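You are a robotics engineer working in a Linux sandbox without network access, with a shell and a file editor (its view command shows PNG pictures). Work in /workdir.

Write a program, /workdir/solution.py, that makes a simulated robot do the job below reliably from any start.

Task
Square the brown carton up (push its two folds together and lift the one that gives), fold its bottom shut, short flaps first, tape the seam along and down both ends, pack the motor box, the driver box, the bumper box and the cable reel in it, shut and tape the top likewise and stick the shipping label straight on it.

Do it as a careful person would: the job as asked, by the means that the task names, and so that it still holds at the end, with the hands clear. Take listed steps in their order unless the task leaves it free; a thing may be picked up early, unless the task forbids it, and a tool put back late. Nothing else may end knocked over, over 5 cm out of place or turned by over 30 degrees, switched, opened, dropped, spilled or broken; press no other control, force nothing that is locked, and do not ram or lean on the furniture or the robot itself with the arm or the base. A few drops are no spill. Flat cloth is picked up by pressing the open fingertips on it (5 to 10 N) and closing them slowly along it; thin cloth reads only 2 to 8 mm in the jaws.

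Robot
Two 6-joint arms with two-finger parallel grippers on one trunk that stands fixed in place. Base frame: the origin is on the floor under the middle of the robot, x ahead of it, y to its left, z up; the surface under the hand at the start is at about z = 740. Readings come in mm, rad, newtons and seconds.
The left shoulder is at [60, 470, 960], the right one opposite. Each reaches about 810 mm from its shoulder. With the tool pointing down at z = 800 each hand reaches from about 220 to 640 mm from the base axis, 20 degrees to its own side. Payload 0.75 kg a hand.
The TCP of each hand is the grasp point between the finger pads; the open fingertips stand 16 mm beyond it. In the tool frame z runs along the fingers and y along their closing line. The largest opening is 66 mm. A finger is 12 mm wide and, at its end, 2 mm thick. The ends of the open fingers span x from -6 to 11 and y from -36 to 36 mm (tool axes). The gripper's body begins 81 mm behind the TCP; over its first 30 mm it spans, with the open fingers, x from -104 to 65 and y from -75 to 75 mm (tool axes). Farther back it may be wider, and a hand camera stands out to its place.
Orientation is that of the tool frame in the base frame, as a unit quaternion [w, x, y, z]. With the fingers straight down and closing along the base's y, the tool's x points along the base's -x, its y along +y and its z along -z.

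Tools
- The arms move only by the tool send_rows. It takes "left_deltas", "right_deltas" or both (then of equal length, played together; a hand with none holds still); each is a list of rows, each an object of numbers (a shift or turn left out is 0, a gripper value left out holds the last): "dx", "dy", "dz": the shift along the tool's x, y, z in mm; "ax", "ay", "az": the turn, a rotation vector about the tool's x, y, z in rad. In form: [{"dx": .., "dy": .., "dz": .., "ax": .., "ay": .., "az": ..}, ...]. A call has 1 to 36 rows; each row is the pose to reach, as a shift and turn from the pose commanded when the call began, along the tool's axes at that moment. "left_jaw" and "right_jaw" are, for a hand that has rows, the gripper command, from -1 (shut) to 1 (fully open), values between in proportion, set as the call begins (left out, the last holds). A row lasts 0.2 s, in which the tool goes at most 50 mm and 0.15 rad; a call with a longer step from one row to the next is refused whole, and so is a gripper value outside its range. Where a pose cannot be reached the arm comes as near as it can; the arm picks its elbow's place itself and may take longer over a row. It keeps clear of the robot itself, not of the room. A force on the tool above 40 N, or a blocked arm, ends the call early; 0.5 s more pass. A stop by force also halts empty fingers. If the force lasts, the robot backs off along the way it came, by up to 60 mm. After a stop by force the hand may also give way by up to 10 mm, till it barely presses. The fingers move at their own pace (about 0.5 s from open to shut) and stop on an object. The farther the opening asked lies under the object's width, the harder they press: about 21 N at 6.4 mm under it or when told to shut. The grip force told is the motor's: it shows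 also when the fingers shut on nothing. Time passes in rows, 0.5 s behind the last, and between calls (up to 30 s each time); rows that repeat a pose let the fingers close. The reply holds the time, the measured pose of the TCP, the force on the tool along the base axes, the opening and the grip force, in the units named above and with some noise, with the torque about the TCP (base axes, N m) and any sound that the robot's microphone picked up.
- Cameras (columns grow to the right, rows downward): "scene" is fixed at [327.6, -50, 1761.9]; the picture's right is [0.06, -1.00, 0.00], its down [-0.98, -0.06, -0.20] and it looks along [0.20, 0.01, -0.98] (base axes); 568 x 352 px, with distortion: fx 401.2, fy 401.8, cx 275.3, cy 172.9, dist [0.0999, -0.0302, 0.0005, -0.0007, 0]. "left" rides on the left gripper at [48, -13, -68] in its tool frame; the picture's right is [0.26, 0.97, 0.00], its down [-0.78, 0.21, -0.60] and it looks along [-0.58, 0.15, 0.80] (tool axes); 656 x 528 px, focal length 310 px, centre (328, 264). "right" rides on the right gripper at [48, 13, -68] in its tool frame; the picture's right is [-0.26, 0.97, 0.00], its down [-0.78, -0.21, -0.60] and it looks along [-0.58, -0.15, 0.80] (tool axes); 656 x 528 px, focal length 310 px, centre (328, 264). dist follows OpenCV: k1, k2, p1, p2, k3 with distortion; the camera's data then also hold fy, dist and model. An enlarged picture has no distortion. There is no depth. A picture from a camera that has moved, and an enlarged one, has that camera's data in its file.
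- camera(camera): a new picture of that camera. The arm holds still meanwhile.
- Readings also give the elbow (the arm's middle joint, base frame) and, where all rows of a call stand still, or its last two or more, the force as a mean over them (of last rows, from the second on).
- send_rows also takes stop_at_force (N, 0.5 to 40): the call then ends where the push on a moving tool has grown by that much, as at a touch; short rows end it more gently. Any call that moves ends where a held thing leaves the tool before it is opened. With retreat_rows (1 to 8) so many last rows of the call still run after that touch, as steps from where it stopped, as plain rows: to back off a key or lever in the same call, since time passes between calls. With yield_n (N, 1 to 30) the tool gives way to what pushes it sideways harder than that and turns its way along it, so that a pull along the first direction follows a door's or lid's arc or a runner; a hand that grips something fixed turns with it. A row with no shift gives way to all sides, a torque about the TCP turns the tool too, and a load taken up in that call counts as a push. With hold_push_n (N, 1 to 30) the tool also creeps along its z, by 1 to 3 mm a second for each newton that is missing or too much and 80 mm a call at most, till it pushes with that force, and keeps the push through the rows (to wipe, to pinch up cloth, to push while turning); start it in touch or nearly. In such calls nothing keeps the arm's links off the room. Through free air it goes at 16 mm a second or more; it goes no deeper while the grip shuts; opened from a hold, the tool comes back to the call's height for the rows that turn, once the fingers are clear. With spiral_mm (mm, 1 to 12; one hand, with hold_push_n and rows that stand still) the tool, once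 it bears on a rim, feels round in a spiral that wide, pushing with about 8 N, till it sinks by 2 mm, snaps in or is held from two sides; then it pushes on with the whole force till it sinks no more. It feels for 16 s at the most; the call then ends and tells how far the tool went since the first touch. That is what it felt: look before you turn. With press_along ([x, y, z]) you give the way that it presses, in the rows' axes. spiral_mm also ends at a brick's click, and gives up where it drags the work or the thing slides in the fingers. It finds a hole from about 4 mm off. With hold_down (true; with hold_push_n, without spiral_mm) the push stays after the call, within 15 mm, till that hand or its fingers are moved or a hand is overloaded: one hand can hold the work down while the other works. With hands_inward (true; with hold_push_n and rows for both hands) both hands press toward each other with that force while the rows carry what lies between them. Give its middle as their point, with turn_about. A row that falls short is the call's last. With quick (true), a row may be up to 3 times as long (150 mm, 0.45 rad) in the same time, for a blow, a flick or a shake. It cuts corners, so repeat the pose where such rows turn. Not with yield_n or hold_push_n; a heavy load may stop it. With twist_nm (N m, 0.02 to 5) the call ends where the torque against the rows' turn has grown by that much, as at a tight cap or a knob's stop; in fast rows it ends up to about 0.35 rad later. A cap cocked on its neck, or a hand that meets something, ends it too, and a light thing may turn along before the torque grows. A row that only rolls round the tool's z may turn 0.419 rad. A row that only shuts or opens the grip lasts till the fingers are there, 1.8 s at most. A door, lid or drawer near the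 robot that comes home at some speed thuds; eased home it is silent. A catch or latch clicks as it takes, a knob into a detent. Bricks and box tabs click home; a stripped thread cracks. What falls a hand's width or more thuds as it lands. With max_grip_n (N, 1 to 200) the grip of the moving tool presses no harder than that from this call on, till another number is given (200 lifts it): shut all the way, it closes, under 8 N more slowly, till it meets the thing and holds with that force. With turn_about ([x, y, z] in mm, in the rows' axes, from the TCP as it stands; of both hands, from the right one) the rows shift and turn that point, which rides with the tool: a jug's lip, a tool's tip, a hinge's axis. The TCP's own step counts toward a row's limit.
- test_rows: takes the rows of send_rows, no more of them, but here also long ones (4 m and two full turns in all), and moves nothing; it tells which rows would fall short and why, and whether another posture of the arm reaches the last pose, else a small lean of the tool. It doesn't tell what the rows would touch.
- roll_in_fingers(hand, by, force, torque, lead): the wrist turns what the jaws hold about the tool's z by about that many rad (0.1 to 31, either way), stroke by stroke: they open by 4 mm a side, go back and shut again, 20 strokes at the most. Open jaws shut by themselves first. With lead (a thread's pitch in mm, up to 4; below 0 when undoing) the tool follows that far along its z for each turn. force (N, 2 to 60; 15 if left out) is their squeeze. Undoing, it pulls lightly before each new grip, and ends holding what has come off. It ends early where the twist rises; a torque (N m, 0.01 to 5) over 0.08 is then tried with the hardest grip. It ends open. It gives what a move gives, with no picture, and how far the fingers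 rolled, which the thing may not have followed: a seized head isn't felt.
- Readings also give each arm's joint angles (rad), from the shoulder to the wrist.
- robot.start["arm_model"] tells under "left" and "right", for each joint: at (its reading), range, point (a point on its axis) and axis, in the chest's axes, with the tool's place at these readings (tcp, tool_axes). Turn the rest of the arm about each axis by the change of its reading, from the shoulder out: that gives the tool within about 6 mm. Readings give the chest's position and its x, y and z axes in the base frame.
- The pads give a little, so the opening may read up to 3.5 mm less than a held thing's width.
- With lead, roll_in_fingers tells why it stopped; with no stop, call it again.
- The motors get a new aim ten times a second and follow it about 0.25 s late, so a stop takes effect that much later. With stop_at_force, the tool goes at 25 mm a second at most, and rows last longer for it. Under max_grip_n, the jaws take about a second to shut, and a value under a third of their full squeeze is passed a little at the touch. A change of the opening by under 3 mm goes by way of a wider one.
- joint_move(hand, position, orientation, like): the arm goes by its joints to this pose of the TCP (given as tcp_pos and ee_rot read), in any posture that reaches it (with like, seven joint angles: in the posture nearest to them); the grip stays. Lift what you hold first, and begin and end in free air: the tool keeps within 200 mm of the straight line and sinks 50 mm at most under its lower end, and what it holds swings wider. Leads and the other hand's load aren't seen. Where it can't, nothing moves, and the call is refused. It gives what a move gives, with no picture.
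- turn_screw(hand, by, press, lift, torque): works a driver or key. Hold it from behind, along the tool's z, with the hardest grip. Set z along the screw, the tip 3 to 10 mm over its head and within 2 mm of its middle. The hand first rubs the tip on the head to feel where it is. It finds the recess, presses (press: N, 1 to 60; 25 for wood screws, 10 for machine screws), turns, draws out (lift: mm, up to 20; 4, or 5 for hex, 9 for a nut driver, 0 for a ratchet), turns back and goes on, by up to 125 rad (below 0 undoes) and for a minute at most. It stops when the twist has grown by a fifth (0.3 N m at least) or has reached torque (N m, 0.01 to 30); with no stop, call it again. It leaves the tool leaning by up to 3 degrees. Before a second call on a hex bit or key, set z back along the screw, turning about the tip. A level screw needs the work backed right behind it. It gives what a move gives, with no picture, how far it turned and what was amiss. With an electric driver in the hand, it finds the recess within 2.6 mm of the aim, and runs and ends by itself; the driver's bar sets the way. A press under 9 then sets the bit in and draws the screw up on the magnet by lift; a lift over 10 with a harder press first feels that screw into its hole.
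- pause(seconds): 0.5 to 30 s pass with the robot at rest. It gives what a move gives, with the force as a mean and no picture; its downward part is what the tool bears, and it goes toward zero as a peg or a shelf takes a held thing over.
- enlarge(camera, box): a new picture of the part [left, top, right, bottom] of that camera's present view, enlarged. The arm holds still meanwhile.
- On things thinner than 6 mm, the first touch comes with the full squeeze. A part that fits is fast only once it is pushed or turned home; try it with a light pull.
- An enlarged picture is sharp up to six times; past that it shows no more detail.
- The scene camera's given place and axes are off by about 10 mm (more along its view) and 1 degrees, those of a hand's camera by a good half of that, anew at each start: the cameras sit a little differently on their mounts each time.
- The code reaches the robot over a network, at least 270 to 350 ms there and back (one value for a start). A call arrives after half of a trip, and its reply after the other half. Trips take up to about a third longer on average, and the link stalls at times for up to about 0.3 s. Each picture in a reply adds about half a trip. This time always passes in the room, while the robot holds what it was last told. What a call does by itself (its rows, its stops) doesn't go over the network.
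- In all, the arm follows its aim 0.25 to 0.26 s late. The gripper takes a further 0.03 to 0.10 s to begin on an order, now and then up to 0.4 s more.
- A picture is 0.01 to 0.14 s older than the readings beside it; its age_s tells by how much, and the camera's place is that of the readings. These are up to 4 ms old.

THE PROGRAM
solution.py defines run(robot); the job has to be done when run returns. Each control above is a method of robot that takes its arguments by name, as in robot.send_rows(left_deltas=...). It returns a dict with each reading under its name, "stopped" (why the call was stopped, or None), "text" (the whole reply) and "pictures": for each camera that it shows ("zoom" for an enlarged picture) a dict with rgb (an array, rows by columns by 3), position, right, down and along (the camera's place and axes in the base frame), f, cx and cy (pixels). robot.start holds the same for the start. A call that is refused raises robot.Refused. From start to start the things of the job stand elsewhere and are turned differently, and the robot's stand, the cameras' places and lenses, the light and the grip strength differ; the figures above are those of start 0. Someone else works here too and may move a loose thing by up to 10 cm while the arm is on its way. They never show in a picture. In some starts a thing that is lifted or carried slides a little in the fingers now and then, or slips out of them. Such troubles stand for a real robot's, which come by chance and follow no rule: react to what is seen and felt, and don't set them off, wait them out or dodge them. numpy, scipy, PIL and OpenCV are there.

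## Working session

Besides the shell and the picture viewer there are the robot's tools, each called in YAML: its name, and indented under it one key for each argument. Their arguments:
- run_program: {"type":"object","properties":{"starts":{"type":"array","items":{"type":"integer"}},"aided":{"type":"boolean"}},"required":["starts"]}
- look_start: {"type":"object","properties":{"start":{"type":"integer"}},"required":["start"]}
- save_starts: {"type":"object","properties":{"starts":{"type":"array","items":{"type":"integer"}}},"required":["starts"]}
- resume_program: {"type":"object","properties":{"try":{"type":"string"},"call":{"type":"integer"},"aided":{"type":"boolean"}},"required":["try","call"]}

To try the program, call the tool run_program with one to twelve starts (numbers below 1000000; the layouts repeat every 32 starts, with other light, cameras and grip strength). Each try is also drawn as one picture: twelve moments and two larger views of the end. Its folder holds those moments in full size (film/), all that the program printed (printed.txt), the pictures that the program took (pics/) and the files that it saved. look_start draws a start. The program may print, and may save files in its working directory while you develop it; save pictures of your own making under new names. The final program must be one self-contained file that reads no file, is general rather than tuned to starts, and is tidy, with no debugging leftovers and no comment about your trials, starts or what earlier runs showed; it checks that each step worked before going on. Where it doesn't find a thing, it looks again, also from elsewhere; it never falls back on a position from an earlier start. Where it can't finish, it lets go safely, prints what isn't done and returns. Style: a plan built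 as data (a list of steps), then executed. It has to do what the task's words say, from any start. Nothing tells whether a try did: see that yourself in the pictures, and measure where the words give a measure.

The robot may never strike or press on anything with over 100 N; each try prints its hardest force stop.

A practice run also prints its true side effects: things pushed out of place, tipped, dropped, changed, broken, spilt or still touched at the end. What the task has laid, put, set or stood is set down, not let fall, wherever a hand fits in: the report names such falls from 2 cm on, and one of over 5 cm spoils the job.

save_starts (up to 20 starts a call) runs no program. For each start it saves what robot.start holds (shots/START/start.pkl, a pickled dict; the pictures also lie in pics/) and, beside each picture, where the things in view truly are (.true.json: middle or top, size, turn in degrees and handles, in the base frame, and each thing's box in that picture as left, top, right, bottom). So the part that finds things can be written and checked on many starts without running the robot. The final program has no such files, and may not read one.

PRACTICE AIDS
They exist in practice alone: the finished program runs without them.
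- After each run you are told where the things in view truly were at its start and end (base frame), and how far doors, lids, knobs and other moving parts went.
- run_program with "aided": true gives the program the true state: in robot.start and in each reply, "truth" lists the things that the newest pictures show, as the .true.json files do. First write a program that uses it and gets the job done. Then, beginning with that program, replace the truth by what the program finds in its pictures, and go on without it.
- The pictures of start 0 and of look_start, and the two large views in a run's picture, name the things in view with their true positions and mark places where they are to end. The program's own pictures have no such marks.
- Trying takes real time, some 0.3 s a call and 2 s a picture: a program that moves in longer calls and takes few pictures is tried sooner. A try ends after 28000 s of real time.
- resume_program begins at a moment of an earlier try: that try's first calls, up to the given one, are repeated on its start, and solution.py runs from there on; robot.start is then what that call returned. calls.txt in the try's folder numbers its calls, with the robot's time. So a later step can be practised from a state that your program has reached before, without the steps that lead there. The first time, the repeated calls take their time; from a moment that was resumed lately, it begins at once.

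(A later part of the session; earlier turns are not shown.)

```bash
cd /workdir && sed -n 1,260p src/h_*.py
```

```text
# ---------------------------------------------------------------- steps: getting ready

OUTLOOKS = [dict(left=((320, 100, 1060), 90), right=((310, -400, 950), 60)),  # the hands' cameras: places and spins
            dict(left=((440, 150, 980), 30), right=((300, -270, 1020), 45)),
            dict(left=((300, 30, 1090), -60), right=((440, -420, 1020), -30)),
            dict(left=((520, 180, 980), -120), right=((400, -390, 1020), -135)),
            dict(left=((310, 200, 990), -75), right=((320, -80, 960), -15))]


def take_stock(bench, whole):
    """Find roughly where everything is."""
    motor, reel = bench.goods['motor box'], bench.goods['cable reel']
    bench.things, bench.leaflet.form = [], vec(120)
    for thing in (bench.carton, bench.leaflet, bench.feeder, bench.gun, *bench.goods.values()):
        spot(whole, thing, 700, thing.yaws, bench.solids(), bench.table)
        if thing is bench.leaflet:
            thing.form = vec(270)
            refine(thing, [whole])
        if thing is reel:  # only their edges tell these two white things apart
            both = bench.rig.close_up(np.array([motor.middle, reel.middle]), 80)
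            bench.recognise(motor, both, 15, motor.yaws, [(motor.place, motor.form), (raised(reel.place, 2), motor.form)])
            spot(whole, reel, 700, reel.yaws, bench.solids(), bench.table)
        bench.things.append(thing)


def survey(bench):
    """Find everything, and from many views of it the errors of the arms and the cameras."""
    rig, left, right = bench.rig, bench.arms['left'], bench.arms['right']
    bench.park()
    whole = rig.view('scene')
    bare = bench.find_table(whole)
    take_stock(bench, whole)
    outlooks = [{hand: bench.arms[hand].looking(eye, (440, -190, TABLE), spin) for hand, (eye, spin) in outlook.items()}
                for outlook in OUTLOOKS]
    outlooks.append(dict(left=left.looking(bench.feeder.middle + (-200, 60, 180), bench.feeder.middle - 60 * X),
                         right=right.looking(bench.gun.middle + (-90, -20, 230), bench.gun.middle)))
    views = []
    for outlook in outlooks:
        bench.go(**outlook, rest=1)
        views += [rig.view(hand) for hand in HANDS]
    for hand in HANDS:
        rig.table_tones[hand] = brighter_half(np.vstack([view.tones_at(bare[::4]) for view in views if view.camera == hand]))
    views = [bench.find(bench.carton), *map(rig.develop, views)]
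    calibrate(rig, [(view, bench.carton) for view in views[:-2]], ((70, True), (35, True), (12, True), (5, False), (3, False)))
    views += [bench.find(thing) for thing in bench.things[2:]]
    refine(bench.leaflet, [rig.develop(whole)])
    sightings = [(view, thing) for view in map(rig.develop, views) for thing in bench.things
                 if len(outline(view, thing.solids(), [])[0]) > 10]
    support = calibrate(rig, sightings, ((8, False), (5, False), (3, False)))
    expect(np.median(support) > 0.7, 'the pictures do not agree with one another')
    bench.find_table(whole)
    bench.spots = {work: best_spot(bench, *WORK[work]) for work in WORK}


def turns(good):
    """The turns about the vertical after which one of the goods looks the same to the fingers."""
    step = 20 if good.shape is reel_shape else 90 if good.form[0] < OPEN - 10 else 180
    return [flat_pose(0, 0, 0, turn) for turn in range(0, 360, step)]


def best_grip(bench, hand, good, tilts, depth, solids):
    """The grip on one of the goods that leaves the hand most room among these solids, and that room."""
    options = [(turn @ good_grip(good, tilt, depth), 15 - abs(tilt) / 10) for turn in turns(good) for tilt in tilts]
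    rooms = [min(enough, bench.ease(hand, [raised(good.place @ grip, up) for up in (0, 60)], OPEN, solids))
             for grip, enough in options]
    return options[np.argmax(rooms)][0], max(rooms)


def packing_grip(bench, good):
    """The same for the grip that it is packed with, once the carton stands by."""
    carton = moved(standing(bench.spots['pack'], 1), carton_shape(90, *[90] * 4, *[-8] * 4))
    return best_grip(bench, 'left', good, [PACKING_TILT], PACKING_DEPTH, bench.solids(good, bench.carton) + carton)


def pick(bench, hand, good, grip):
    rig, arm = bench.rig, bench.arms[hand]
    bench.go(**{hand: raised(good.place @ grip, 60), hand + '_jaw': 1}, rest=1)
    bench.confirm(good, hand)
    rig.move(**{hand: [raised(good.place @ grip, 35), good.place @ grip]}, speed=60)
    rig.jaws(**{hand: 0}, rest=3)
    expect(40 < rig.width(hand) < 58, f'the fingers have missed the {good.name}')
    arm.hold(good, grip, 0.8)
    bench.homes[hand] = good.place
    rig.move(**{hand: raised(arm.goal, 30)}, speed=80)


def put(bench, hand, places):
    """Lower what the hand holds through these places, let go of it and rise again."""
    rig, arm = bench.rig, bench.arms[hand]
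    good, way = arm.thing, [place @ arm.grip for place in places]
    rig.move(**{hand: way}, speed=70, turn=20, rest=1)
    expect(not rig.lost(hand), f'the {good.name} has slipped out of the fingers')
    good.place = places[-1]
    arm.hold(None)
    rig.jaws(**{hand: rig.width(hand) + 14})
    rig.move(**{hand: way[-2::-1]}, speed=110)


def set_down(bench, hand, place):
    bench.go(**{hand: raised(place @ bench.arms[hand].grip, 50)}, rest=1)
    bench.check_hold(hand)
    put(bench, hand, [raised(place, 50), place])


def handy(bench, good, kept_free, room):
    return clearance(kept_free, good.solids()) > 12 + room and packing_grip(bench, good)[1] > room


def set_aside(bench, good, kept_free):
    """Move one of the goods toward the left arm: to a handy place, or with the right hand at least into its reach."""
    others, shoulder, trial = bench.solids(good), bench.arms['left'].shoulder, copy(good)
    points = [point for point in grid((300, -100), (560, 480), 20, good.middle[2]).reshape(-1, 3)
              if bench.footing(point) > 50 and clearance(point[None], others) > 60]
    for hand in HANDS:
        grip, room = best_grip(bench, hand, good, (0, 15, -15, 28, -28, -40), min(good.form[2] - 8, 22), others)
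        for point in sorted(points, key=lambda point: norm(point - shoulder)) if room > 0 else []:
            for turn in (0, 180, 45, -45, 135, -135, 90, -90):
                place = trial.place = flat_pose(*point, heading(point - shoulder) + turn)
                if (bench.ease(hand, [raised(place @ grip, up) for up in (0, 50)], OPEN, others) > 5
                        and (hand == 'right' or handy(bench, trial, kept_free, 10))):
                    pick(bench, hand, good, grip)
                    set_down(bench, hand, place)
                    return True
    return False


def clear_the_way(bench):
    """Move those of the goods aside that lie where the carton or the hands are going to be."""
    halfway = best_halfway(bench)
    needs = [needs_to_drag(bench, halfway)] + [WORK[work][0](bench, spot) for work, spot in bench.spots.items()]
    kept_free = np.vstack([points for need in needs for points in (need.points, hand_points(bench, need))])
    kept_free = kept_free[kept_free[:, 2] < TABLE + 70]
    for _ in range(3 * len(bench.goods)):
        in_the_way = [good for good in bench.goods.values() if not handy(bench, good, kept_free, 3)]
        for good in sorted(in_the_way, key=lambda good: norm(good.middle - bench.arms['left'].shoulder)):
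            bench.find(good)
            if set_aside(bench, good, kept_free):
                bench.park()
                bench.find(good)
                break
        else:
            break
    expect(all(clearance(kept_free, good.solids()) > 0 for good in bench.goods.values()), 'goods are left in the way')


# ---------------------------------------------------------------- steps: the carton

def best_halfway(bench):
    middle = between(flat_frame(bench.carton) @ pose(-75 * Y), bench.spots['square'] @ pose(-75 * Y), 0.5) @ pose(75 * Y)
    return best_spot(bench, needs_to_drag, (*middle[:2, 3], heading(middle[:, 0])))


def both(pairs):
    """From a list of poses for both hands to a list for each."""
    return {hand: [pair[hand] for pair in pairs] for hand in HANDS}


def drag_flat(bench):
    """Draw the flat carton, under a fingertip of either hand, to where both can work on it."""
    rig, carton, spot = bench.rig, bench.carton, bench.spots['square']
    bench.find(carton)
    start, halfway, press = flat_frame(carton), best_halfway(bench), dict(left=-3 * Z, right=-3 * Z)
    way = [between(a, b, t) for a, b in ((start, halfway), (halfway, spot)) for t in np.linspace(0.2, 1, 5)]
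    bench.approach(**dragging(bench.arms, start, 30), left_jaw=-1, right_jaw=-1)
    rig.move(**dragging(bench.arms, start, 4), speed=60)
    rig.move(**dragging(bench.arms, start, 0), speed=8, push=press)
    rig.move(**both([dragging(bench.arms, flat, 0) for flat in way]), speed=50, push=press, rest=1)
    rig.move(**dragging(bench.arms, spot, 40), speed=60)
    carton.place = spot @ lying(carton.form[0])
    bench.find(carton)
    expect(np.all(np.less(gap(flat_frame(carton), spot), (18, 5))), 'the flat carton has not come along')


def find_lying(bench, angles):
    """Find the carton on its side, and how far its walls stand."""
    flat = flat_frame(bench.carton)
    bench.find(bench.carton, [(flat @ lying(walls), vec(walls, *[0] * 8)) for walls in angles])
    return flat_frame(bench.carton), bench.carton.form[0]


def square_up(bench):
    """One hand holds the lower layer while the other pushes the free fold toward it, lifts it and creases the walls."""
    rig = bench.rig
    flat, walls = find_lying(bench, (2, 30, 55, 80))

    def height(hand, target):
        return rig.where(hand)[2, 3] - (flat @ target)[2, 3]

    bench.approach(left=flat @ pinning(-135, 40), right=flat @ lifting(-273, 40), left_jaw=-1, right_jaw=1)
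    rig.move(left=flat @ pinning(-135, 10), right=flat @ lifting(-273, 10), speed=70)
    rig.move(left=flat @ pinning(-135, 0), right=flat @ lifting(-273, 2), speed=20, push=dict(left=-4 * Z, right=-2 * Z))
    pin, lift = raised(flat, height('left', pinning(0, 0))), raised(flat, height('right', lifting(0, 0)))
    rig.move(left=pin @ pinning(-135, 6), right=lift @ lifting(-273, 1), speed=25)
    rig.move(left=pin @ pinning(-116, 6), speed=20)
    rig.move(left=pin @ pinning(-116, 4), speed=4, push=dict(left=-6 * Z))
    expect(2 < height('left', pinning(0, 0)) - (pin - flat)[2, 3] < 6.3, 'the fingers have missed the lower flap')
    inward = flat[:3, 1]
    rig.move(left=pin @ pinning(-116, 4), right=lift @ swinging(2), speed=20, push=dict(left=-14 * Z, right=3 * inward))
    rig.move(right=[lift @ swinging(angle) for angle in range(6, 91, 7)], speed=60, push=dict(right=3 * inward))
    rig.move(right=[lift @ swinging(angle) for angle in (99, 108, 116)], speed=60, push=dict(right=2 * inward - 3 * Z))
    rig.move(left=[pin @ pinning(-122, 9), pin @ pinning(-145, 40)], speed=40)
    rig.move(right=[lift @ swinging(angle) for angle in (123, 130, 137)], speed=50, push=dict(right=-4 * Z))
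    rig.call('pause', seconds=10)
    rig.move(right=[lift @ swinging(angle) for angle in range(130, 94, -7)] + [raised(lift @ swinging(80), 30)], speed=70)
    expect(abs(find_lying(bench, (90, 70, 45, 2))[1] - 90) < 8, 'the carton does not stay square')


def find_square(bench, *rolls):
    """Find the squared carton. It may stand top up (0) or bottom up (180), or lie on a long wall (90, -90)."""
    carton = bench.carton
    under = flat_pose(*carton.middle[:2], TABLE, heading(carton.place[:, 0]))
    bench.find(carton, [(under @ pose({0: 50, 90: 79, 180: 124}[abs(roll)] * Z, rot(X, roll)), carton.form) for roll in rolls])


def stands(bench, end, work):
    tops = top_frame(bench.carton.place), top_frame(standing(bench.spots[work], end))
    return np.all(np.less(gap(*tops), (15, 5)))


def stand_up(bench):
    """Take the open carton by a flap and stand it, bottom up, where it is to be shut."""
    rig, carton = bench.rig, bench.carton
    find_square(bench, *((180, 90) if carton.place[2, 2] < -0.5 else (90, 180)))
    if stands(bench, -1, 'shut'):
        return
    way = list(tipping(carton.place, bench.spots['shut']))
    bench.approach(left=resting(bench.arms['left']), right=backed(pinching(way[0]), 50), right_jaw=0)
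    rig.move(right=pinching(way[0]), speed=70)
    rig.jaws(right=0, rest=3)
    expect(1.2 < rig.width('right') < 6, 'the fingers have missed the flap')
    rig.move(right=list(map(pinching, way)), speed=100, rest=1)
    rig.jaws(right=30)
    rig.move(right=backed(pinching(way[-1]), 50))
    carton.place = way[-1]
    find_square(bench, 180, 90)
    expect(stands(bench, -1, 'shut'), 'the carton does not stand on its spot')


def shift(bench, work):
    """Stand the taped carton top up on the spot for some work, holding it between two fingertips.

    If it has to be turned, it is lifted near its top, swings round by its own weight and is rolled down over its edge.
    """
    rig, carton, spot = bench.rig, bench.carton, bench.spots[work]
    find_square(bench, *((0,) if carton.place[2, 2] > 0.5 else (180, 90, -90, 0)))
    if stands(bench, 1, work):
        return
    level = top_frame(carton.place)[:3, :3]
    if carton.place[2, 2] > 0.5:
        force, way = 8, [(pose((*carton.middle[:2], TABLE + 80), level), 15), (raised(spot, 80), 15)]
    else:
        side = np.sign(carton.place[:3, 1] @ (Z - level[:, 1]))
        off, onward = -24 * carton.place[2, 2], side * np.sign(carton.place[:3, 0] @ level[:, 0])
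        first, edge = pose(apply(carton.place, (0, off * side, 37)), level), -79 * onward * Y
        arc = [spot @ pose(edge + rot(X, onward * angle) @ (0, onward * (79 + off), 86)) for angle in (45, 36, 27, 18, 9, 0)]
        force, way = 6, [(first, 72), (pose((*first[:2, 3], TABLE + 150), level) @ pose(-20 * Y), 55),
                         *((axle, 15) for axle in (raised(arc[0], 16), *arc))]
    last, roll = way[0]
    bench.approach(**pivoting(raised(last, 20), 22, roll), left_jaw=-1, right_jaw=-1)
```

```bash
cd /workdir && sed -n 261,500p src/h_*.py; cat src/i_*.py; cat dev/dbg.py; cat tools/mk.sh tools/sum.sh tools/lg.sh tools/pp.sh tools/sub.py
```

```text
    rig.move(**both([pivoting(last, 12, roll), pivoting(last, 1, roll)]), speed=40)
    for goal, roll in way:
        for t in np.linspace(0, 1, 2 + int(gap(last, goal)[1] / 10))[1:]:
            axle = between(last, goal, t)
            squeeze = dict(left=force * axle[:3, 0], right=-force * axle[:3, 0])
            rig.move(**pivoting(axle, 0, roll), speed=50, turn=20, rest=3 * (goal is last), push=squeeze)
        last = goal
    rig.move(**pivoting(last, 1), speed=2, rest=1)
    rig.move(**pivoting(raised(last, 10), 25), speed=50)
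    carton.place = standing(spot, 1)
    find_square(bench, 0, 90, -90, 180)
    expect(stands(bench, 1, work), 'the carton does not stand on its spot')


def flaps(end, long):
    """Where the angles of the two long or short flaps at one end are in the carton's form."""
    return [3 + 2 * end + long, 5 + 2 * end + long]


def find_folded(bench, which, angles):
    """Find the carton, and how far some of its flaps stand."""
    carton = bench.carton
    bench.find(carton, [(carton.place, np.where(np.isin(range(9), which), angle, carton.form)) for angle in angles])
    return carton.form[which]


def fold_short_flap(bench, end, side):
    """Fold it in, then crease it against its wall so that it stays down."""
    rig, carton = bench.rig, bench.carton
    if end > 0:
        shift(bench, 'shut')
    else:
        stand_up(bench)
    top = top_frame(carton.place)
    bench.approach(left=resting(bench.arms['left']), right=top @ roofing(side, 0, 40), right_jaw=1)
    rig.move(right=top @ roofing(side, 0, 6), speed=60)
    rig.move(right=top @ roofing(side, 3), speed=10, push=dict(right=-7 * Z))
    rig.move(right=[top @ roofing(side, angle) for angle in range(15, 91, 15)], speed=50, push=dict(right=-6 * Z))
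    rig.move(right=top @ creasing(side, 52, -24), speed=45, push=dict(right=-4 * Z))
    expect(rig.lag('right')[2] < 12, 'the fingers have missed the wall')
    rig.move(right=top @ creasing(side, 24, -33), right_jaw=jaw(24), speed=40, rest=6, push=dict(right=-3 * Z))
    rig.call('pause', seconds=9)
    rig.move(right=top @ creasing(side, 45, -25), right_jaw=jaw(50), speed=40)
    rig.move(right=top @ creasing(side, 50, 60), speed=70)
    flap = flaps(end, False)[int(side * carton.place[:3, 0] @ top[:3, 0] < 0)]
    expect(find_folded(bench, flap, (88, 50, 0)) > 75, 'the short flap does not stay down')


def fold_long_flaps(bench, end):
    """Both hands fold theirs at once, so that the carton is not pushed away."""
    rig, carton = bench.rig, bench.carton
    bench.find(carton)
    top = top_frame(carton.place)
    bench.approach(**folding(top, 0, 25, 20), left_jaw=-1, right_jaw=-1)
    rig.move(**folding(top, 0, 10), speed=60)
    for first, last, force in ((0, 25, 4), (25, 55, 7), (55, 90, 7)):
        push = {hand: force * top[:3, :3] @ (0, -arm.side * cos(last), -sin(last)) for hand, arm in bench.arms.items()}
        rig.move(**both([folding(top, angle) for angle in np.linspace(first, last, 5)]), speed=45, push=push)
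    rig.call('pause', seconds=5)
    misses = [rig.lag(hand)[2] for hand in HANDS]
    rig.move(**both([folding(top, 70), folding(top, 50), folding(top, 50, 20, 40)]), speed=60)
    expect(max(misses) < 18, 'the long flaps do not go down')
    expect(min(find_folded(bench, flaps(end, True), (51, 30))) > 42, 'the long flaps spring back too far')


# ---------------------------------------------------------------- steps: taping

def take_gun(bench):
    rig, gun, arm = bench.rig, bench.gun, bench.arms['right']
    bench.find(gun)
    twists = [flat_pose(-76, -26, 0, turn) @ pose((76, 26, 0)) for turn in (0, 4, -4, 8, -8, 12, -12)]
    twist = max(twists, key=lambda twist: min(2, *(arm.margin(target) for target in ways_to(gun.place @ twist @ gun_grip(0)))))
    bench.go(right=ways_to(gun.place @ twist @ gun_grip(0))[0], right_jaw=1, rest=1)
    bench.confirm(gun, 'right')
    bench.homes['right'] = gun.place @ twist
    _, down, up = ways_to(gun.place @ twist @ gun_grip(0))
    rig.move(right=down, speed=60)
    rig.jaws(right=0, rest=4)
    expect(17 < rig.width('right') < 26, 'the fingers have missed the handle')
    arm.hold(gun, gun_grip(27), 3)
    rig.move(right=up, speed=45, rest=3)
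    expect(not rig.lost('right'), 'the tape gun has slipped out of the fingers')


def ways_to(grip):
    return backed(grip, 80), grip, raised(grip, 120)


# The roller's way (x, z, pitch), the push on it (x, z), the speed, and where the left hand holds meanwhile.
STROKES = [([(142, 0, 16), (136, -42, 20)], (0, 0), 60, SEAM_HOLD),
           ([(126, -42, 24)] * 4, (-6, 0), 15, SEAM_HOLD),
           ([(126, -6, 20)], (-6, 0), 20, SEAM_HOLD),
           ([(124, 24, 15), (90, 22, 12)], (0, 0), 30, SEAM_HOLD),
           ([(90, 14, 12)], (-1, -8), 20, SEAM_HOLD),
           ([(20, 14, -5)], (-1, -8), 40, SEAM_HOLD),
           ([(-40, 14, -14)], (1, -7), 40, FLAP_HOLD),
           ([(-100, 14, -25)], (1, -7), 40, FLAP_HOLD),
           ([(-108, 22, -35), (-134, 16, -48), (-134, -3, -62)], (0, 0), 30, FLAP_HOLD),
           ([(-126, -3, -62)] * 4, (7, 0), 15, FLAP_HOLD),
           ([(-126, -20, -62)], (7, 0), 15, FLAP_HOLD),
           ([(-126, -42, -62)], (7, 0), 15, FLAP_HOLD),
           ([(-134, -48, -62)], (0, 0), 30, FLAP_HOLD),
           ([(-160, -48, -30), (-175, 0, -20), (-175, 50, -15)], (0, 0), 80, FLAP_HOLD)]


def lay_tape(bench, end, aside):
    """Roll tape up the far wall, along the seam and down the near wall, while the left hand holds the flaps shut."""
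    rig, carton, arm = bench.rig, bench.carton, bench.arms['right']
    bench.find(carton)
    top, hold = top_frame(carton.place), SEAM_HOLD
    bench.approach(left=raised(top @ hold, 70), right=top @ taping(140, 45, 10, -70) @ arm.grip, left_jaw=1)
    rig.move(left=raised(top @ hold, 36), speed=45)
    rig.move(left=raised(top @ hold, 16), speed=25, push=dict(left=-9 * Z))
    rig.move(left=top @ hold, left_jaw=jaw(44), speed=20, push=dict(left=-15 * Z))
    expect(min(find_folded(bench, flaps(end, True), (90, 51))) > 75 and rig.lag('left')[2] < 8, 'the flaps do not shut')
    carton.form[flaps(end, True) + flaps(end, False)] = 90
    bench.check_hold('right')
    top, arm.contact, trim = top_frame(carton.place), apply(inv(arm.grip), ROLLER), aside
    for way, (along, down), speed, next_hold in STROKES:
        if next_hold is not hold:
            rig.move(left=[raised(top @ hold, 25), raised(top @ next_hold, 25)], left_jaw=jaw(20), speed=80)
            rig.move(left=top @ next_hold, speed=30, push=dict(left=-12 * Z))
            hold = next_hold
        rig.move(right=[top @ taping(*place, trim) @ arm.grip for place in way], left=top @ hold, speed=speed,
                 push=dict(right=top[:3, :3] @ (along, 0, down), left=top[:3, :3] @ (-along / 2, 0, -14)))
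        trim = np.clip(trim + 0.6 * (aside - apply(inv(top) @ rig.where('right'), arm.contact)[1]), aside - 8, aside + 8)
        if not down:
            bench.rips[end, np.sign(way[0][0])] += str(rig.reading.get('heard')).count('rip')
    arm.contact = np.zeros(3)
    rig.move(left=raised(top @ pose(40 * Y) @ hold, 50), speed=60)
    bench.go(left=resting(bench.arms['left']), right=raised(bench.homes['right'] @ gun_grip(0), 150))


def tape(bench, end):
    """Go over the seam till it is seen to be covered, and tape was heard to unwind all the way down both ends."""
    if bench.arms['right'].thing is None:
        take_gun(bench)
    for aside in (5, 13, -3):
        lay_tape(bench, end, aside)
        view = bench.find(bench.carton)
        seam = apply(top_frame(bench.carton.place), np.linspace((-104, 0, 2), (104, 0, 2), 27))
        covered = sample(view.coloured('orange'), view.pixels(seam)[None]).min() > 0.5
        heard = min(bench.rips[end, side] for side in (-1, 1))
        if covered and heard >= 3:
            break
    expect(covered and heard >= 2, 'the tape has gaps')


def put_gun_back(bench):
    """Set its nose down first, then lower the handle till it lies flat."""
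    rig, gun, arm, spot = bench.rig, bench.gun, bench.arms['right'], bench.homes['right']
    nose, handle = vec(117, 0, -29), arm.grip[:3, 3] * (1, 1, 0)
    way = [spot @ pose(nose + rot(Y, droop) @ (handle - nose), gun_grip(0)[:3, :3]) for droop in (30, 20, 10, 0)]
    bench.go(right=raised(way[0], 40))
    rig.move(right=way[0], speed=60)
    arm.hold(gun, arm.grip, 1.5)
    rig.move(right=way[1:], speed=40, push=dict(right=-2 * Z))
    arm.hold(None)
    rig.move(right=way[-1], right_jaw=1, rest=3)
    rig.move(right=raised(backed(way[-1], 50), 40), speed=90)
    gun.place = spot


# ---------------------------------------------------------------- steps: packing

PACKING_TILT, PACKING_DEPTH = 25, 12


def packed(bench, good):
    return np.all(np.abs(apply(inv(bench.carton.place), good.middle)) < (105, 70, 45))


def pack(bench, name, y, floor):
    """Set one of the goods into the carton, at y across it and that high above its bottom."""
    good = bench.goods[name]
    shift(bench, 'pack')
    bench.find(good)
    if not packed(bench, good):
        grip, room = packing_grip(bench, good)
        if room < 0:
            set_aside(bench, good, cloud(bench.carton.solids()))
            raise Trouble(f'the {name} lay where the left hand could not take it')
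        top, turn = top_frame(bench.carton.place), good_grip(good, PACKING_TILT, PACKING_DEPTH) @ inv(grip)
        places = [top @ slot(y, floor + good.form[2] / 2, up) @ turn
                  for up in (185 - floor, 140 - floor, 95 - floor, 1 if floor else 12)]
        bench.park('right')
        pick(bench, 'left', good, grip)
        bench.approach(left=places[0] @ grip)
        bench.check_hold('left')
        put(bench, 'left', places)
        bench.park('left')
        bench.find(good)
        expect(packed(bench, good), f'the {name} is not in the carton')
    bench.things.remove(good)


# ---------------------------------------------------------------- steps: the label

def take_label(bench):
    rig, feeder = bench.rig, bench.feeder
    bench.park('right')
    bench.find(feeder)
    bench.go(left=feeder.place @ pose(-32 * X) @ LABEL_GRIP, left_jaw=jaw(23), rest=1)
    rig.move(left=feeder.place @ LABEL_GRIP, speed=40)
    rig.jaws(left=0, rest=3)
    rig.move(left=[feeder.place @ pose((x, 0, z)) @ LABEL_GRIP for x, z in ((0, 15), (0, 40), (-40, 80))], speed=40)
    bench.arms['left'].hold(bench.label, pose(-42 * X, rot(Y, -41)) @ pose(42 * X) @ LABEL_GRIP)


def stick_label(bench):
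    """Its hanging end lands first. The right hand holds it down while the left one slides out from under it."""
    rig = bench.rig
    bench.find(bench.carton)
    spot = label_spot(bench.carton)
    arc = [spot @ pose((99 - 97 * cos(angle), 0, 97 * sin(angle))) @ LABEL_GRIP for angle in (42, 34, 26, 18, 10, 3)]
    bench.approach(left=raised(arc[0], 25), right=raised(dabbing(spot, [90])[0], 40), right_jaw=jaw(52))
    rig.move(left=arc, speed=25)
    rig.move(right=dabbing(spot, (48, 22, -4))[:-1], speed=70)
    bench.arms['left'].hold(None)
    rig.jaws(left=6)
    rig.move(left=[spot @ pose((x, 0, z)) @ LABEL_GRIP for x, z in ((-45, 8), (-70, 50))], speed=30)
    rig.move(right=dabbing(spot, (-4, -26, -48))[4:], speed=70)
    rig.jaws(right=18)
    rig.move(right=dabbing(spot, (-48, -24, 0, 24, 48)), speed=70)
    rig.move(right=raised(bench.arms['right'].goal, 40))


def look_over(bench):
    bench.park()
    view, label = bench.find(bench.carton), bench.label
    bench.carton.form[1:] = 90
    spot = label_spot(bench.carton)
    expect(bench.recognise(label, view, 60, label.yaws, [(spot, label.form)]) > 0.5, 'the label is not on the carton')
    expect(gap(label.place, spot)[1] < 8, 'the label is not straight')


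# ---------------------------------------------------------------- the plan

BOTTOM, TOP = NEAR, FAR = -1, 1
PLAN = [('find everything', survey),
        ('clear the way', clear_the_way),
        ('draw the flat carton into reach', drag_flat),
        ('square the carton up', square_up),
        ('stand it bottom up', stand_up),
        ('fold one short bottom flap', fold_short_flap, BOTTOM, FAR),
        ('fold the other short bottom flap', fold_short_flap, BOTTOM, NEAR),
        ('fold the long bottom flaps', fold_long_flaps, BOTTOM),
        ('take the tape gun', take_gun),
        ('tape the bottom', tape, BOTTOM),
        ('put the tape gun back', put_gun_back),
        ('turn the carton over', shift, 'pack'),
        ('pack the motor box', pack, 'motor box', 40, 0),
        ('pack the bumper box', pack, 'bumper box', -33, 0),
        ('pack the driver box', pack, 'driver box', -31, 32),
        ('pack the cable reel', pack, 'cable reel', 40, 38),
        ('fold one short top flap', fold_short_flap, TOP, FAR),
        ('fold the other short top flap', fold_short_flap, TOP, NEAR),
        ('fold the long top flaps', fold_long_flaps, TOP),
        ('take the tape gun again', take_gun),
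        ('tape the top', tape, TOP),
        ('put the tape gun back again', put_gun_back),
        ('take the label', take_label),
        ('stick the label on', stick_label),
        ('take the hands away and look the carton over', look_over)]


def withdraw(bench):
    """Take both hands off the work, and put what they hold back where it came from."""
    rig = bench.rig
    for hand, arm in bench.arms.items():
        arm.contact = np.zeros(3)
        if rig.lost(hand):
            arm.thing.place = pose((*arm.goal[:2, 3], bench.homes[hand][2, 3]), bench.homes[hand][:3, :3])
            arm.hold(None)
        if arm.thing is None:
            rig.jaws(**{hand: rig.width(hand) + 25})
    rig.move(**{hand: raised(backed(arm.goal, 20), 25) for hand, arm in bench.arms.items()}, speed=60)
    for hand, arm in bench.arms.items():
        if arm.thing is bench.gun:
            put_gun_back(bench)
        elif arm.thing in bench.goods.values():
            set_down(bench, hand, bench.homes[hand])
        bench.park(hand)


def run(robot):
    bench = Bench(Rig(robot))
    for number, (name, step, *arguments) in enumerate(PLAN):
        for attempt in range(3):
            try:
                if attempt:
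                    withdraw(bench)
                step(bench, *arguments)
                break
            except (Trouble, robot.Refused) as trouble:
                print(f'Could not {name}: {trouble}')
        else:
            print('Not done: ' + '; '.join(name for name, *_ in PLAN[number:]))
            return
    print('Done.')



# ================= development helpers
import os, pickle, time, sys, traceback
np.set_printoptions(precision=1, suppress=True, linewidth=200)
START = int(re.search(r'start(\d+)', os.getcwd()).group(1)) if 'start' in os.getcwd() else 0
class G: n = 0; truth = {}; fresh = {}; shots = []; marks = {}; bench = None; resume = {}; loud = (); stop = 99; step = ''; tries = 3; k = 0; dry = False; fails = 0
def ints(v): return str(np.round(v).astype(int).tolist()).replace(' ', '')
def fl(v): return str(np.round(np.asarray(v, float), 1).tolist()).replace(' ', '')
def log(*a): open('log.txt', 'a').write(' '.join(map(str, a)) + '\n')
def say(*a): print(*a); log(*a)
def slim(r): return {a: b for a, b in r.items() if a not in ('pictures', 'truth', 'text', 'arm_model')}
def see(r):
    if r.get('truth'): G.fresh = {t['name']: t for t in r['truth']}; G.truth.update(G.fresh)
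def wrapm(cls, name):
    old = getattr(cls, name)
    def deco(f): setattr(cls, name, lambda *a, **k: f(old, *a, **k))
    return deco
def caller():
    for f in traceback.extract_stack()[::-1]:
        if f.name not in ('caller', '_', '<lambda>', 'move', 'go', 'jaws', 'park', 'call', 'view', 'close_up', 'glances', 'find', 'recognise', 'approach'): return f'{f.name}:{f.lineno}'
@wrapm(Rig, 'call')
def _(old, s, tool, **k):
    r = old(s, tool, **k); G.n += 1; see(r)
    for c, p in (r.get('pictures') or {}).items():
        G.shots.append(dict(n=G.n, camera=k.get('camera', c), picture={a: b for a, b in p.items() if a != 'rgb'}, reading=slim(s.reading), truth=r.get('truth'), state=state(), by=caller()))
        log(f'   PIC {len(G.shots)} n={G.n}', k.get('camera'), caller())
    if re.search('short|reach|clear', r.get('text', '')): say('   TEXT', G.n, caller(), ' '.join(l for l in r['text'].splitlines() if re.search('short|reach|clear', l))[:200])
    if r.get('stopped'): say('   STOPPED', G.n, caller(), r['stopped'][:160])
    if r.get('heard'): log('   HEARD', G.n, r['heard'])
    return r
@wrapm(Rig, 'move')
def _(old, s, **k):
    try: return old(s, **k)
    finally:
        o = f"  [{G.n} t={s.reading['time']:.0f}] {caller()}"
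        for h in HANDS:
            if h in k: m = s.where(h); o += f" |{h[0]} {ints(m[:3,3])} e{fl(m[:3,3]-s.arms[h].goal[:3,3])} F{ints(s.reading[h+'_ft_force'])} w{s.width(h):.0f}"
        log(o)
SIDES = ('left', 'back', 'right', 'front')
def true_carton(T):
    n = 'brown carton '
    th = [T[n + k + ' wall']['now'] if k != 'back' else 180 - T[n + k + ' wall']['now'] for k in SIDES[:3] if n + k + ' wall' in T]
    if not th: return None, None
    th = th[0]; u = vec(-cos(th), sin(th), 0); m = vec(sin(th), cos(th), 0)
    mid = dict(left=110 * X + 2 * m, right=-110 * X - 2 * m, back=75 * u + 2 * Y, front=-75 * u - 2 * Y)
    A, B, form = [], [], vec(th, *[np.nan] * 8)
    for i, k in enumerate(SIDES):
        for e, s in (('bottom', -1), ('top', 1)):
            t = T.get(f'{n}{k} {e} flap')
            if t: A.append(mid[k] + s * Z * (44 if k in ('left', 'right') else 48)); B.append(t['pivot']); form[3 + 2 * s + i] = t['now']
        t = T.get(f'{n}{k} wall' if k != 'front' else n[:-1])
        if t: A.append(mid[k]); B.append(t['centre'])
    A, B = np.array(A), np.array(B); R = Rotation.align_vectors(B - B.mean(0), A - A.mean(0))[0].as_matrix()
    return pose(B.mean(0) - R @ A.mean(0), R), form
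def versus(thing, T=None):
    T = G.fresh if T is None else T
    o = f'{thing.name} {ints(thing.middle)}'
    if thing.shape is carton_shape:
        K, form = true_carton(T); o += f' h{heading(thing.place[:, 0]):.0f} {ints(thing.form)}'
        if K is not None: o += f' ERR {fl(thing.middle - K[:3, 3])} {gap(K, thing.place)[1]:.1f}deg z{fl(K[:3, 2])} true {ints(np.nan_to_num(form, nan=-99))}'
        return o
    t = T.get('red tape gun' if thing.shape is gun_shape else 'shipping label' if thing.shape is feeder_shape else thing.name)
    if not t: return o
    c = apply(thing.place, (-36.5, -9.5, 0)) if thing.shape is gun_shape else thing.middle
    return o + f" ERR {fl(c - t['centre'])} yaw {wrap(heading(thing.place[:, 0]) - (t.get('yaw') or 0), 90):.0f} tilt {t.get('tilt')}"
@wrapm(Bench, 'recognise')
def _(old, s, thing, view, *a, **k):
    r = old(s, thing, view, *a, **k); log(f'   SEEN {view.camera} {r:.2f}', versus(thing)); return r
@wrapm(Bench, 'check_hold')
def _(old, s, hand):
    a = s.arms[hand]; g = a.grip; r = old(s, hand); log('   HOLD', fl(a.grip[:3, 3] - g[:3, 3]), f'{gap(a.grip, g)[1]:.1f}deg', versus(a.thing)); return r
def every(b): return {t.name: t for t in (b.carton, b.leaflet, b.feeder, b.gun, b.label, *b.goods.values())}
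def state():
    b = G.bench
    if b is None: return None
    return pickle.dumps(dict(n=G.n, truth=G.truth, things={n: (t.place, t.form) for n, t in every(b).items()}, on=[t.name for t in b.things],
        bench={k: v for k, v in b.__dict__.items() if k not in ('rig', 'arms', 'carton', 'leaflet', 'feeder', 'gun', 'label', 'goods', 'things')},
        errors=b.rig.errors, tones=b.rig.table_tones, reading=slim(b.rig.reading), scene=G.scene,
        arms={h: dict({k: a.__dict__[k] for k in ('goal', 'q_goal', 'sent', 'rub', 'push', 'contact', 'adrift', 'grip', 'weight')}, thing=a.thing and a.thing.name) for h, a in b.arms.items()}))
def restore(b, d):
    T = every(b); G.n, G.truth = d['n'], d['truth']
    for n, (p, f) in d['things'].items(): T[n].place, T[n].form = p, f
    b.things = [T[n] for n in d['on']]; b.__dict__.update(d['bench']); b.rig.reading = d['reading']; b.rig.set_errors(d['errors']); b.rig.table_tones = d['tones']
    for h, a in d['arms'].items(): b.arms[h].__dict__.update(a, thing=T.get(a['thing']))
class Stop(Exception): pass
def peek(b, tag='', thing=None):
    thing = thing or b.carton; b.close_up(thing); say('   PEEK', tag, versus(thing), [n for n in G.fresh if 'tape' in n and 'gun' not in n] or '')
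_run, FULL = run, list(PLAN)
def run(robot):
    first, d = 0, None
    if START in G.resume:
        G.marks = pickle.load(open(f'/workdir/runs/{G.resume[START]}_start{START}/marks.pkl', 'rb'))
        first = min(G.marks, key=lambda k: abs(pickle.loads(G.marks[k])['reading']['time'] - robot.start['time'])); d = pickle.loads(G.marks[first]); G.first = first
        G.marks = {k: v for k, v in G.marks.items() if k <= first}
        robot.start.setdefault('pictures', {})['scene'] = dict(d['scene'], rgb=np.zeros((352, 568, 3), np.uint8))
        for k, v in d['reading'].items(): robot.start.setdefault(k, v)
    G.scene = {k: v for k, v in robot.start['pictures']['scene'].items() if k != 'rgb'}; see(robot.start)
    def staged(k, name, step):
        def f(bench, *a):
            if G.bench is None:
                G.bench = bench
                if d: restore(bench, d)
            G.marks.setdefault(k, state()); G.step, G.k = name, k
            if k >= G.stop or G.fails >= G.tries: raise Stop()
            say(f"== {k} {name} call {G.n} t={bench.rig.reading['time']:.0f}")
            try: step(bench, *a)
            except Exception as e: G.fails += 1; log('FAILED', e); raise
        return f
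    PLAN[:] = [(name, staged(k, name, step), *a) for k, (name, step, *a) in enumerate(FULL)][first:]
    try: _run(robot)
    except Stop: say('stopped at', G.k, 'call', G.n)
    except Exception: say('\n'.join(l[:170] for l in traceback.format_exc().splitlines() if l.strip()[:1] not in '^~')[-900:])
    if not G.dry: pickle.dump(G.shots, open('shots.pkl', 'wb')); pickle.dump(G.marks, open('marks.pkl', 'wb'))
    print(' ' * 3000)
def true_roller(b):
    b.rig.close_up(np.array([b.carton.middle, b.rig.where('right')[:3, 3]]), 250); T = dict(G.fresh)
    if 'red tape gun' not in T: b.rig.view('right'); T.update(G.fresh)
    K = true_carton(T)[0]; g = T['red tape gun']
    if K is not None: G.top = top_frame(K)
    c, h = (apply(inv(G.top), p)[1] for p in (g['centre'], g['handles'][0]))
    return f"true y {c + 1.5 * (c - h):.1f} (c {c:.1f}) read {fl(apply(inv(G.top) @ b.rig.where('right') @ inv(b.arms['right'].grip), ROLLER))} top {fl(G.top[:2, 3])}"
#!/bin/bash
# solution.py = src + dev helpers + stdin
cd /workdir; cat src/[a-y]_*.py dev/dbg.py > solution.py; tee dev/exp.py >> solution.py; python3 -c "import solution" && python3 -m pyflakes solution.py 2>/dev/null | grep -v "redefinition\|imported but" | head
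#!/bin/bash
# sum.sh RUN : failures of each start of a run
cd /workdir; for R in runs/$1_start*; do echo "--- $R"; awk '/^==/{s=$2; t=$NF; next} /FAILED|STOPPED|TEXT|Traceback|Error|thud/{print "  [" s " " t "] " $0} END{print "  last " s " " t}' $R/log.txt | cut -c1-${W:-170}; done
#!/bin/bash
# lg.sh START from [to] : log of the newest run of that start between steps
cd /workdir; R=$(ls -d runs/${N:-*}_start$1 | tail -1); echo $R
sed -n "/^== $2 /,/^== ${3:-99} /p" $R/log.txt | grep -v "${V:-PIC}" | cut -c1-${W:-190}
#!/bin/bash
# pp.sh START cols width pic numbers (as in log) : montage
cd /workdir; R=$(ls -d runs/${N:-*}_start$1 | tail -1); C=$2; W=$3; shift 3
python3 - $R $C $W "$@" <<'P'
import sys,glob,os,pickle,subprocess
R,C,W,*K=sys.argv[1:]; n=sum('PIC' in l for l in open(R+'/log.txt'))
F=sorted((f for f in glob.glob(R+'/pics/*.png') if '/000_' not in f),key=lambda f:int(os.path.basename(f).split('_')[0]))[-n:]
subprocess.run(['tools/mont.py','v/a.png',C,W]+[F[int(k)-(int(k)>0)] for k in K])
P
def sub(f,a,b):
    import glob
    f=glob.glob(f'/workdir/src/{f}_*.py')[0] if len(f)==1 else f
    s=open(f).read(); assert s.count(a)==1,(f,a,s.count(a)); open(f,'w').write(s.replace(a,b))
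def redef(f,name,text):
    """replace a top-level or method def"""
    import glob,re
    f=glob.glob(f'/workdir/src/{f}_*.py')[0] if len(f)==1 else f
    L=open(f).read().split('\n'); i=[k for k,l in enumerate(L) if re.match(r'\s*(def|class) '+name+r'\b',l)]; assert len(i)==1,(name,i)
    i=i[0]; ind=len(L[i])-len(L[i].lstrip()); j=i+1
    while j<len(L) and (not L[j].strip() or len(L[j])-len(L[j].lstrip())>ind): j+=1
    while not L[j-1].strip(): j-=1
    if not text.strip():
        while j<len(L) and not L[j].strip(): j+=1
    open(f,'w').write('\n'.join(L[:i]+(text.strip('\n').split('\n') if text.strip() else [])+L[j:]))
```

```bash
cd /workdir && tools/sum.sh 066 | cut -c1-150; for s in 35 37 40; do N=066 tools/lg.sh $s 3 4 | head -16; done
```

```text
--- runs/066_start33
  [6 t=226]    STOPPED 118 fold_short_flap:1448 stopped in row 4 (right hand): the held thing left the tool; the commanded pose is now the measured on
  [6 t=226]    STOPPED 119 fold_short_flap:1448 stopped in row 4 (right hand): the held thing left the tool; the commanded pose is now the measured on
  [8 t=343] FAILED the tape gun is not where it should be
  [9 t=385] FAILED the flaps do not shut
  [9 t=435] FAILED the flaps do not shut
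  [9 t=502] FAILED the flaps do not shut
  last 9 t=502
--- runs/066_start34
  [1 t=55]    HEARD 43 thud
  [1 t=55] FAILED the driver box is nowhere to be seen
  [2 t=144] FAILED the flat carton has not come along
  [5 t=277]    STOPPED 132 fold_short_flap:1448 stopped in row 8 (right hand): the held thing left the tool; the commanded pose is now the measured on
  [8 t=363] FAILED the tape gun is not where it should be
  [9 t=405] FAILED the flaps do not shut
  [9 t=460] FAILED the flaps do not shut
  last 9 t=460
--- runs/066_start35
  [3 t=135]    STOPPED 76 square_up:1346 stopped in row 4 (right hand): the force on the tool passed its limit at 56 N (the readings are from after th
  [3 t=135] FAILED a move was stopped: stopped in row 4 (right hand): the force on the tool passed its limit at 56 N (the readings are from after the 
  [6 t=274] FAILED the short flap does not stay down
  [6 t=316] FAILED the short flap does not stay down
  [12 t=645] FAILED the fingers have missed the motor box
  [17 t=881]    STOPPED 377 fold_short_flap:1448 stopped in row 4 (right hand): the held thing left the tool; the commanded pose is now the measured o
  [17 t=881] FAILED the short flap does not stay down
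  last 17 t=881
--- runs/066_start37
  [1 t=44] FAILED the cable reel is not where it should be
  [3 t=177] FAILED the fingers have missed the lower flap
  [3 t=207]    STOPPED 107 square_up:1346 stopped in row 5 (right hand): the force on the tool passed its limit at 56 N (the readings are from after t
  [3 t=207] FAILED a move was stopped: stopped in row 5 (right hand): the force on the tool passed its limit at 56 N (the readings are from after the 
  [3 t=246]    STOPPED 123 square_up:1346 stopped in row 5 (right hand): the force on the tool passed its limit at 47 N (the readings are from after t
  [3 t=246] FAILED a move was stopped: stopped in row 5 (right hand): the force on the tool passed its limit at 47 N (the readings are from after the 
  last 3 t=246
--- runs/066_start40
  [5 t=175] FAILED the short flap does not stay down
  [5 t=217] FAILED the short flap does not stay down
  [5 t=259] FAILED the short flap does not stay down
  last 5 t=259
--- runs/066_start45
  [2 t=131] FAILED the flat carton has not come along
  [5 t=252]    STOPPED 125 fold_short_flap:1448 stopped in row 4 (right hand): the held thing left the tool; the commanded pose is now the measured on
  [6 t=291] FAILED the short flap does not stay down
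  [6 t=337] FAILED the short flap does not stay down
  [6 t=381] FAILED the short flap does not stay down
  last 6 t=381
--- runs/066_start49
  [3 t=129] FAILED the carton does not stay square
  [3 t=188] FAILED the carton does not stay square
  [3 t=251] FAILED the brown carton is nowhere to be seen
  last 3 t=251
--- runs/066_start50
  [1 t=55]    HEARD 43 thud
  [1 t=55] FAILED the bumper box is nowhere to be seen
  [3 t=134] FAILED the carton does not stay square
  [3 t=193]    TEXT 91 square_up:1337 right hand out of reach, approached as far as the arm can: row 22 (row 22: joint 6 at its end (1 is at the shoul
  [3 t=193] FAILED it found no way there; nothing moved
  [3 t=193]    TEXT 94 withdraw:1684 left hand out of reach, approached as far as the arm can: row 4 (row 4: the arm is stretched; short by 4.0 mm and
  [3 t=193]    TEXT 95 withdraw:1690 left hand out of reach, approached as far as the arm can: row 1 (row 1: the arm is stretched; short by 22.0 mm an
  [3 t=193]    TEXT 97 withdraw:1690 right hand out of reach, approached as far as the arm can: row 2 (row 2: joint 6 at its end (1 is at the shoulder
  [3 t=193]    TEXT 98 withdraw:1690 right hand out of reach, approached as far as the arm can: row 1 (row 1: joint 6 at its end (1 is at the shoulder
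  [3 t=215]    TEXT 101 square_up:1337 left hand out of reach, approached as far as the arm can: row 36 (row 36: joint 2, 6 at its end (1 is at the sh
  [3 t=215]    STOPPED 102 square_up:1337 stopped in row 8 (right hand): the force on the tool passed its limit at 40 N (the readings are from after t
  [3 t=215] FAILED a move was stopped: stopped in row 8 (right hand): the force on the tool passed its limit at 40 N (the readings are from after the 
  last 3 t=215
runs/066_start35
== 3 square the carton up call 67 t=135
   SEEN scene 0.97 brown carton [413,-211,747] h56 [2,0,0,0,0,0,0,0,0] ERR [-0.5,2.0,0.4] 0.2deg z[0.8,-0.6,-0.0] true [2,0,0,-99,0,0,0,0,0]
  [69 t=141] square_up:1337 |l [361,-27,797] e[-1.4,-1.8,4.6] F[0,0,3] w0 |r [297,-343,810] e[1.2,-0.5,2.0] F[4,0,-1] w66
   SEEN scene 0.98 brown carton [413,-211,747] h56 [2,0,0,0,0,0,0,0,0] ERR [-0.4,2.1,0.4] 0.3deg z[0.8,-0.6,-0.0] true [2,0,0,-99,0,0,0,0,-99]
  [71 t=143] square_up:1338 |l [362,-26,764] e[-0.5,-0.7,1.6] F[-2,4,4] w0 |r [294,-344,778] e[-1.2,-1.5,-0.9] F[-1,0,1] w66
  [72 t=145] square_up:1339 |l [360,-26,751] e[-2.4,-0.9,-1.5] F[-2,5,6] w0 |r [293,-344,770] e[-2.1,-1.9,-0.7] F[-4,-2,12] w66
  [73 t=146] square_up:1341 |l [361,-29,760] e[-1.2,-3.4,3.2] F[2,-3,-5] w0 |r [294,-344,770] e[-1.8,-1.9,-0.6] F[-3,-2,10] w66
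  [74 t=148] square_up:1342 |l [377,-39,758] e[-1.5,-2.9,1.2] F[-3,5,2] w0
  [75 t=149] square_up:1343 |l [378,-38,755] e[-0.5,-2.5,0.5] F[0,0,5] w0
   STOPPED 76 square_up:1346 stopped in row 4 (right hand): the force on the tool passed its limit at 56 N (the readings are from after the stop); the commanded pose is now the measured one
  [76 t=151] square_up:1346 |l [377,-38,754] e[0.0,0.0,0.0] F[0,0,2] w0 |r [295,-344,770] e[0.0,0.0,0.0] F[-3,-2,5] w66
FAILED a move was stopped: stopped in row 4 (right hand): the force on the tool passed its limit at 56 N (the readings are from after the stop); the commanded pose is now the measured one
  [77 t=152] withdraw:1683 |l [381,-40,760] e[3.8,-1.2,5.9] F[0,-1,3] w24
  [78 t=154] withdraw:1683 |r [294,-344,770] e[-0.8,-0.3,-0.3] F[-2,0,2] w66
  [79 t=155] withdraw:1684 |l [365,-28,796] e[-0.6,2.1,2.8] F[3,-5,-5] w25 |r [287,-353,814] e[-3.4,-2.0,0.4] F[3,1,-3] w66
runs/066_start37
== 3 square the carton up call 85 t=177
   SEEN scene 0.98 brown carton [406,-271,747] h61 [2,0,0,0,0,0,0,0,0] ERR [-3.2,-5.7,0.4] 0.5deg z[0.9,-0.5,-0.0] true [2,0,0,-99,0,0,0,0,-99]
  [87 t=182] square_up:1337 |l [339,-93,800] e[-1.9,-2.3,7.8] F[0,2,2] w0 |r [299,-413,809] e[0.5,-1.1,1.0] F[5,0,-2] w66
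   SEEN scene 0.95 brown carton [406,-271,747] h61 [2,0,0,0,0,0,0,0,0] ERR [-3.1,-5.4,0.4] 0.6deg z[0.9,-0.5,-0.0] true [2,0,0,-99,0,-99,0,0,-99]
  [89 t=184] square_up:1338 |l [338,-93,763] e[-2.5,-2.7,0.5] F[-2,6,4] w0 |r [298,-414,779] e[-0.4,-2.1,0.5] F[1,0,2] w66
  [90 t=186] square_up:1339 |l [338,-93,754] e[-3.2,-2.8,2.0] F[-3,7,9] w0 |r [297,-413,770] e[-1.2,-1.8,-0.8] F[-2,0,8] w66
  [91 t=187] square_up:1341 |l [339,-93,763] e[-1.9,-2.6,3.3] F[2,-5,-5] w0 |r [297,-413,770] e[-1.3,-1.8,-0.8] F[0,2,4] w65
  [92 t=189] square_up:1342 |l [357,-101,762] e[-0.1,-1.6,1.7] F[-3,8,3] w0
  [93 t=190] square_up:1343 |l [358,-101,762] e[0.8,-1.7,3.5] F[-2,2,7] w0
FAILED the fingers have missed the lower flap
  [94 t=193] withdraw:1683 |l [359,-102,763] e[1.8,-2.5,5.2] F[-1,1,2] w25
  [95 t=194] withdraw:1683 |r [297,-413,770] e[-1.6,-1.4,-0.8] F[-1,0,4] w66
  [96 t=196] withdraw:1684 |l [347,-93,799] e[1.7,-0.3,1.5] F[2,-8,-4] w25 |r [293,-420,813] e[-1.3,-0.9,-0.6] F[0,0,-4] w66
  [97 t=204] withdraw:1690 |l [250,578,1081] e[0.2,-1.9,1.3] F[3,0,3] w25
  [98 t=207] withdraw:1690 |r [250,-581,1080] e[-0.3,-0.6,0.4] F[0,2,-3] w66
runs/066_start40
== 3 square the carton up call 54 t=105
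   SEEN scene 0.89 brown carton [432,-191,747] h60 [2,0,0,0,0,0,0,0,0] ERR [-3.3,-2.4,0.4] 0.2deg z[0.9,-0.5,-0.0] true [2,0,0,-99,0,0,0,0,0]
  [56 t=110] square_up:1337 |l [370,-11,797] e[-0.4,-1.9,5.4] F[0,0,3] w0 |r [323,-329,809] e[1.2,0.3,0.2] F[4,2,-3] w66
   SEEN scene 0.93 brown carton [432,-191,747] h60 [2,0,0,0,0,0,0,0,0] ERR [-3.2,-2.2,0.3] 0.3deg z[0.9,-0.5,0.0] true [2,0,0,-99,0,0,0,-99,0]
  [58 t=112] square_up:1338 |l [370,-12,764] e[0.3,-3.0,2.1] F[-1,4,3] w0 |r [322,-330,777] e[-0.0,-0.6,-1.1] F[0,0,2] w66
  [59 t=114] square_up:1339 |l [368,-12,753] e[-1.7,-2.7,0.8] F[-2,4,8] w0 |r [322,-331,771] e[0.2,-1.2,1.0] F[-3,-1,11] w66
  [60 t=115] square_up:1341 |l [369,-13,761] e[-1.1,-4.3,2.5] F[1,-4,-4] w0 |r [321,-331,772] e[-1.0,-1.7,-0.7] F[3,1,-2] w66
  [61 t=117] square_up:1342 |l [386,-20,759] e[-0.9,-1.5,-0.1] F[-3,6,3] w0
  [62 t=118] square_up:1343 |l [386,-20,757] e[-0.7,-1.4,-0.2] F[-1,2,6] w0
  [63 t=120] square_up:1346 |l [387,-20,756] e[0.1,-1.7,-0.7] F[-3,4,13] w0 |r [331,-316,771] e[0.5,-1.0,0.0] F[-8,-7,7] w66
  [64 t=126] square_up:1347 |r [406,-191,916] e[3.1,1.3,2.6] F[-4,-5,-1] w66
  [65 t=128] square_up:1348 |r [429,-147,884] e[-0.0,-0.2,-1.2] F[-5,-5,1] w66
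  [66 t=130] square_up:1349 |l [360,-5,795] e[-1.1,-0.8,2.5] F[3,-5,-5] w0
  [67 t=132] square_up:1350 |r [443,-123,854] e[-0.2,-0.5,1.4] F[-6,-6,7] w66
  [69 t=147] square_up:1352 |r [390,-212,944] e[-0.4,1.0,0.4] F[4,4,-1] w66
```

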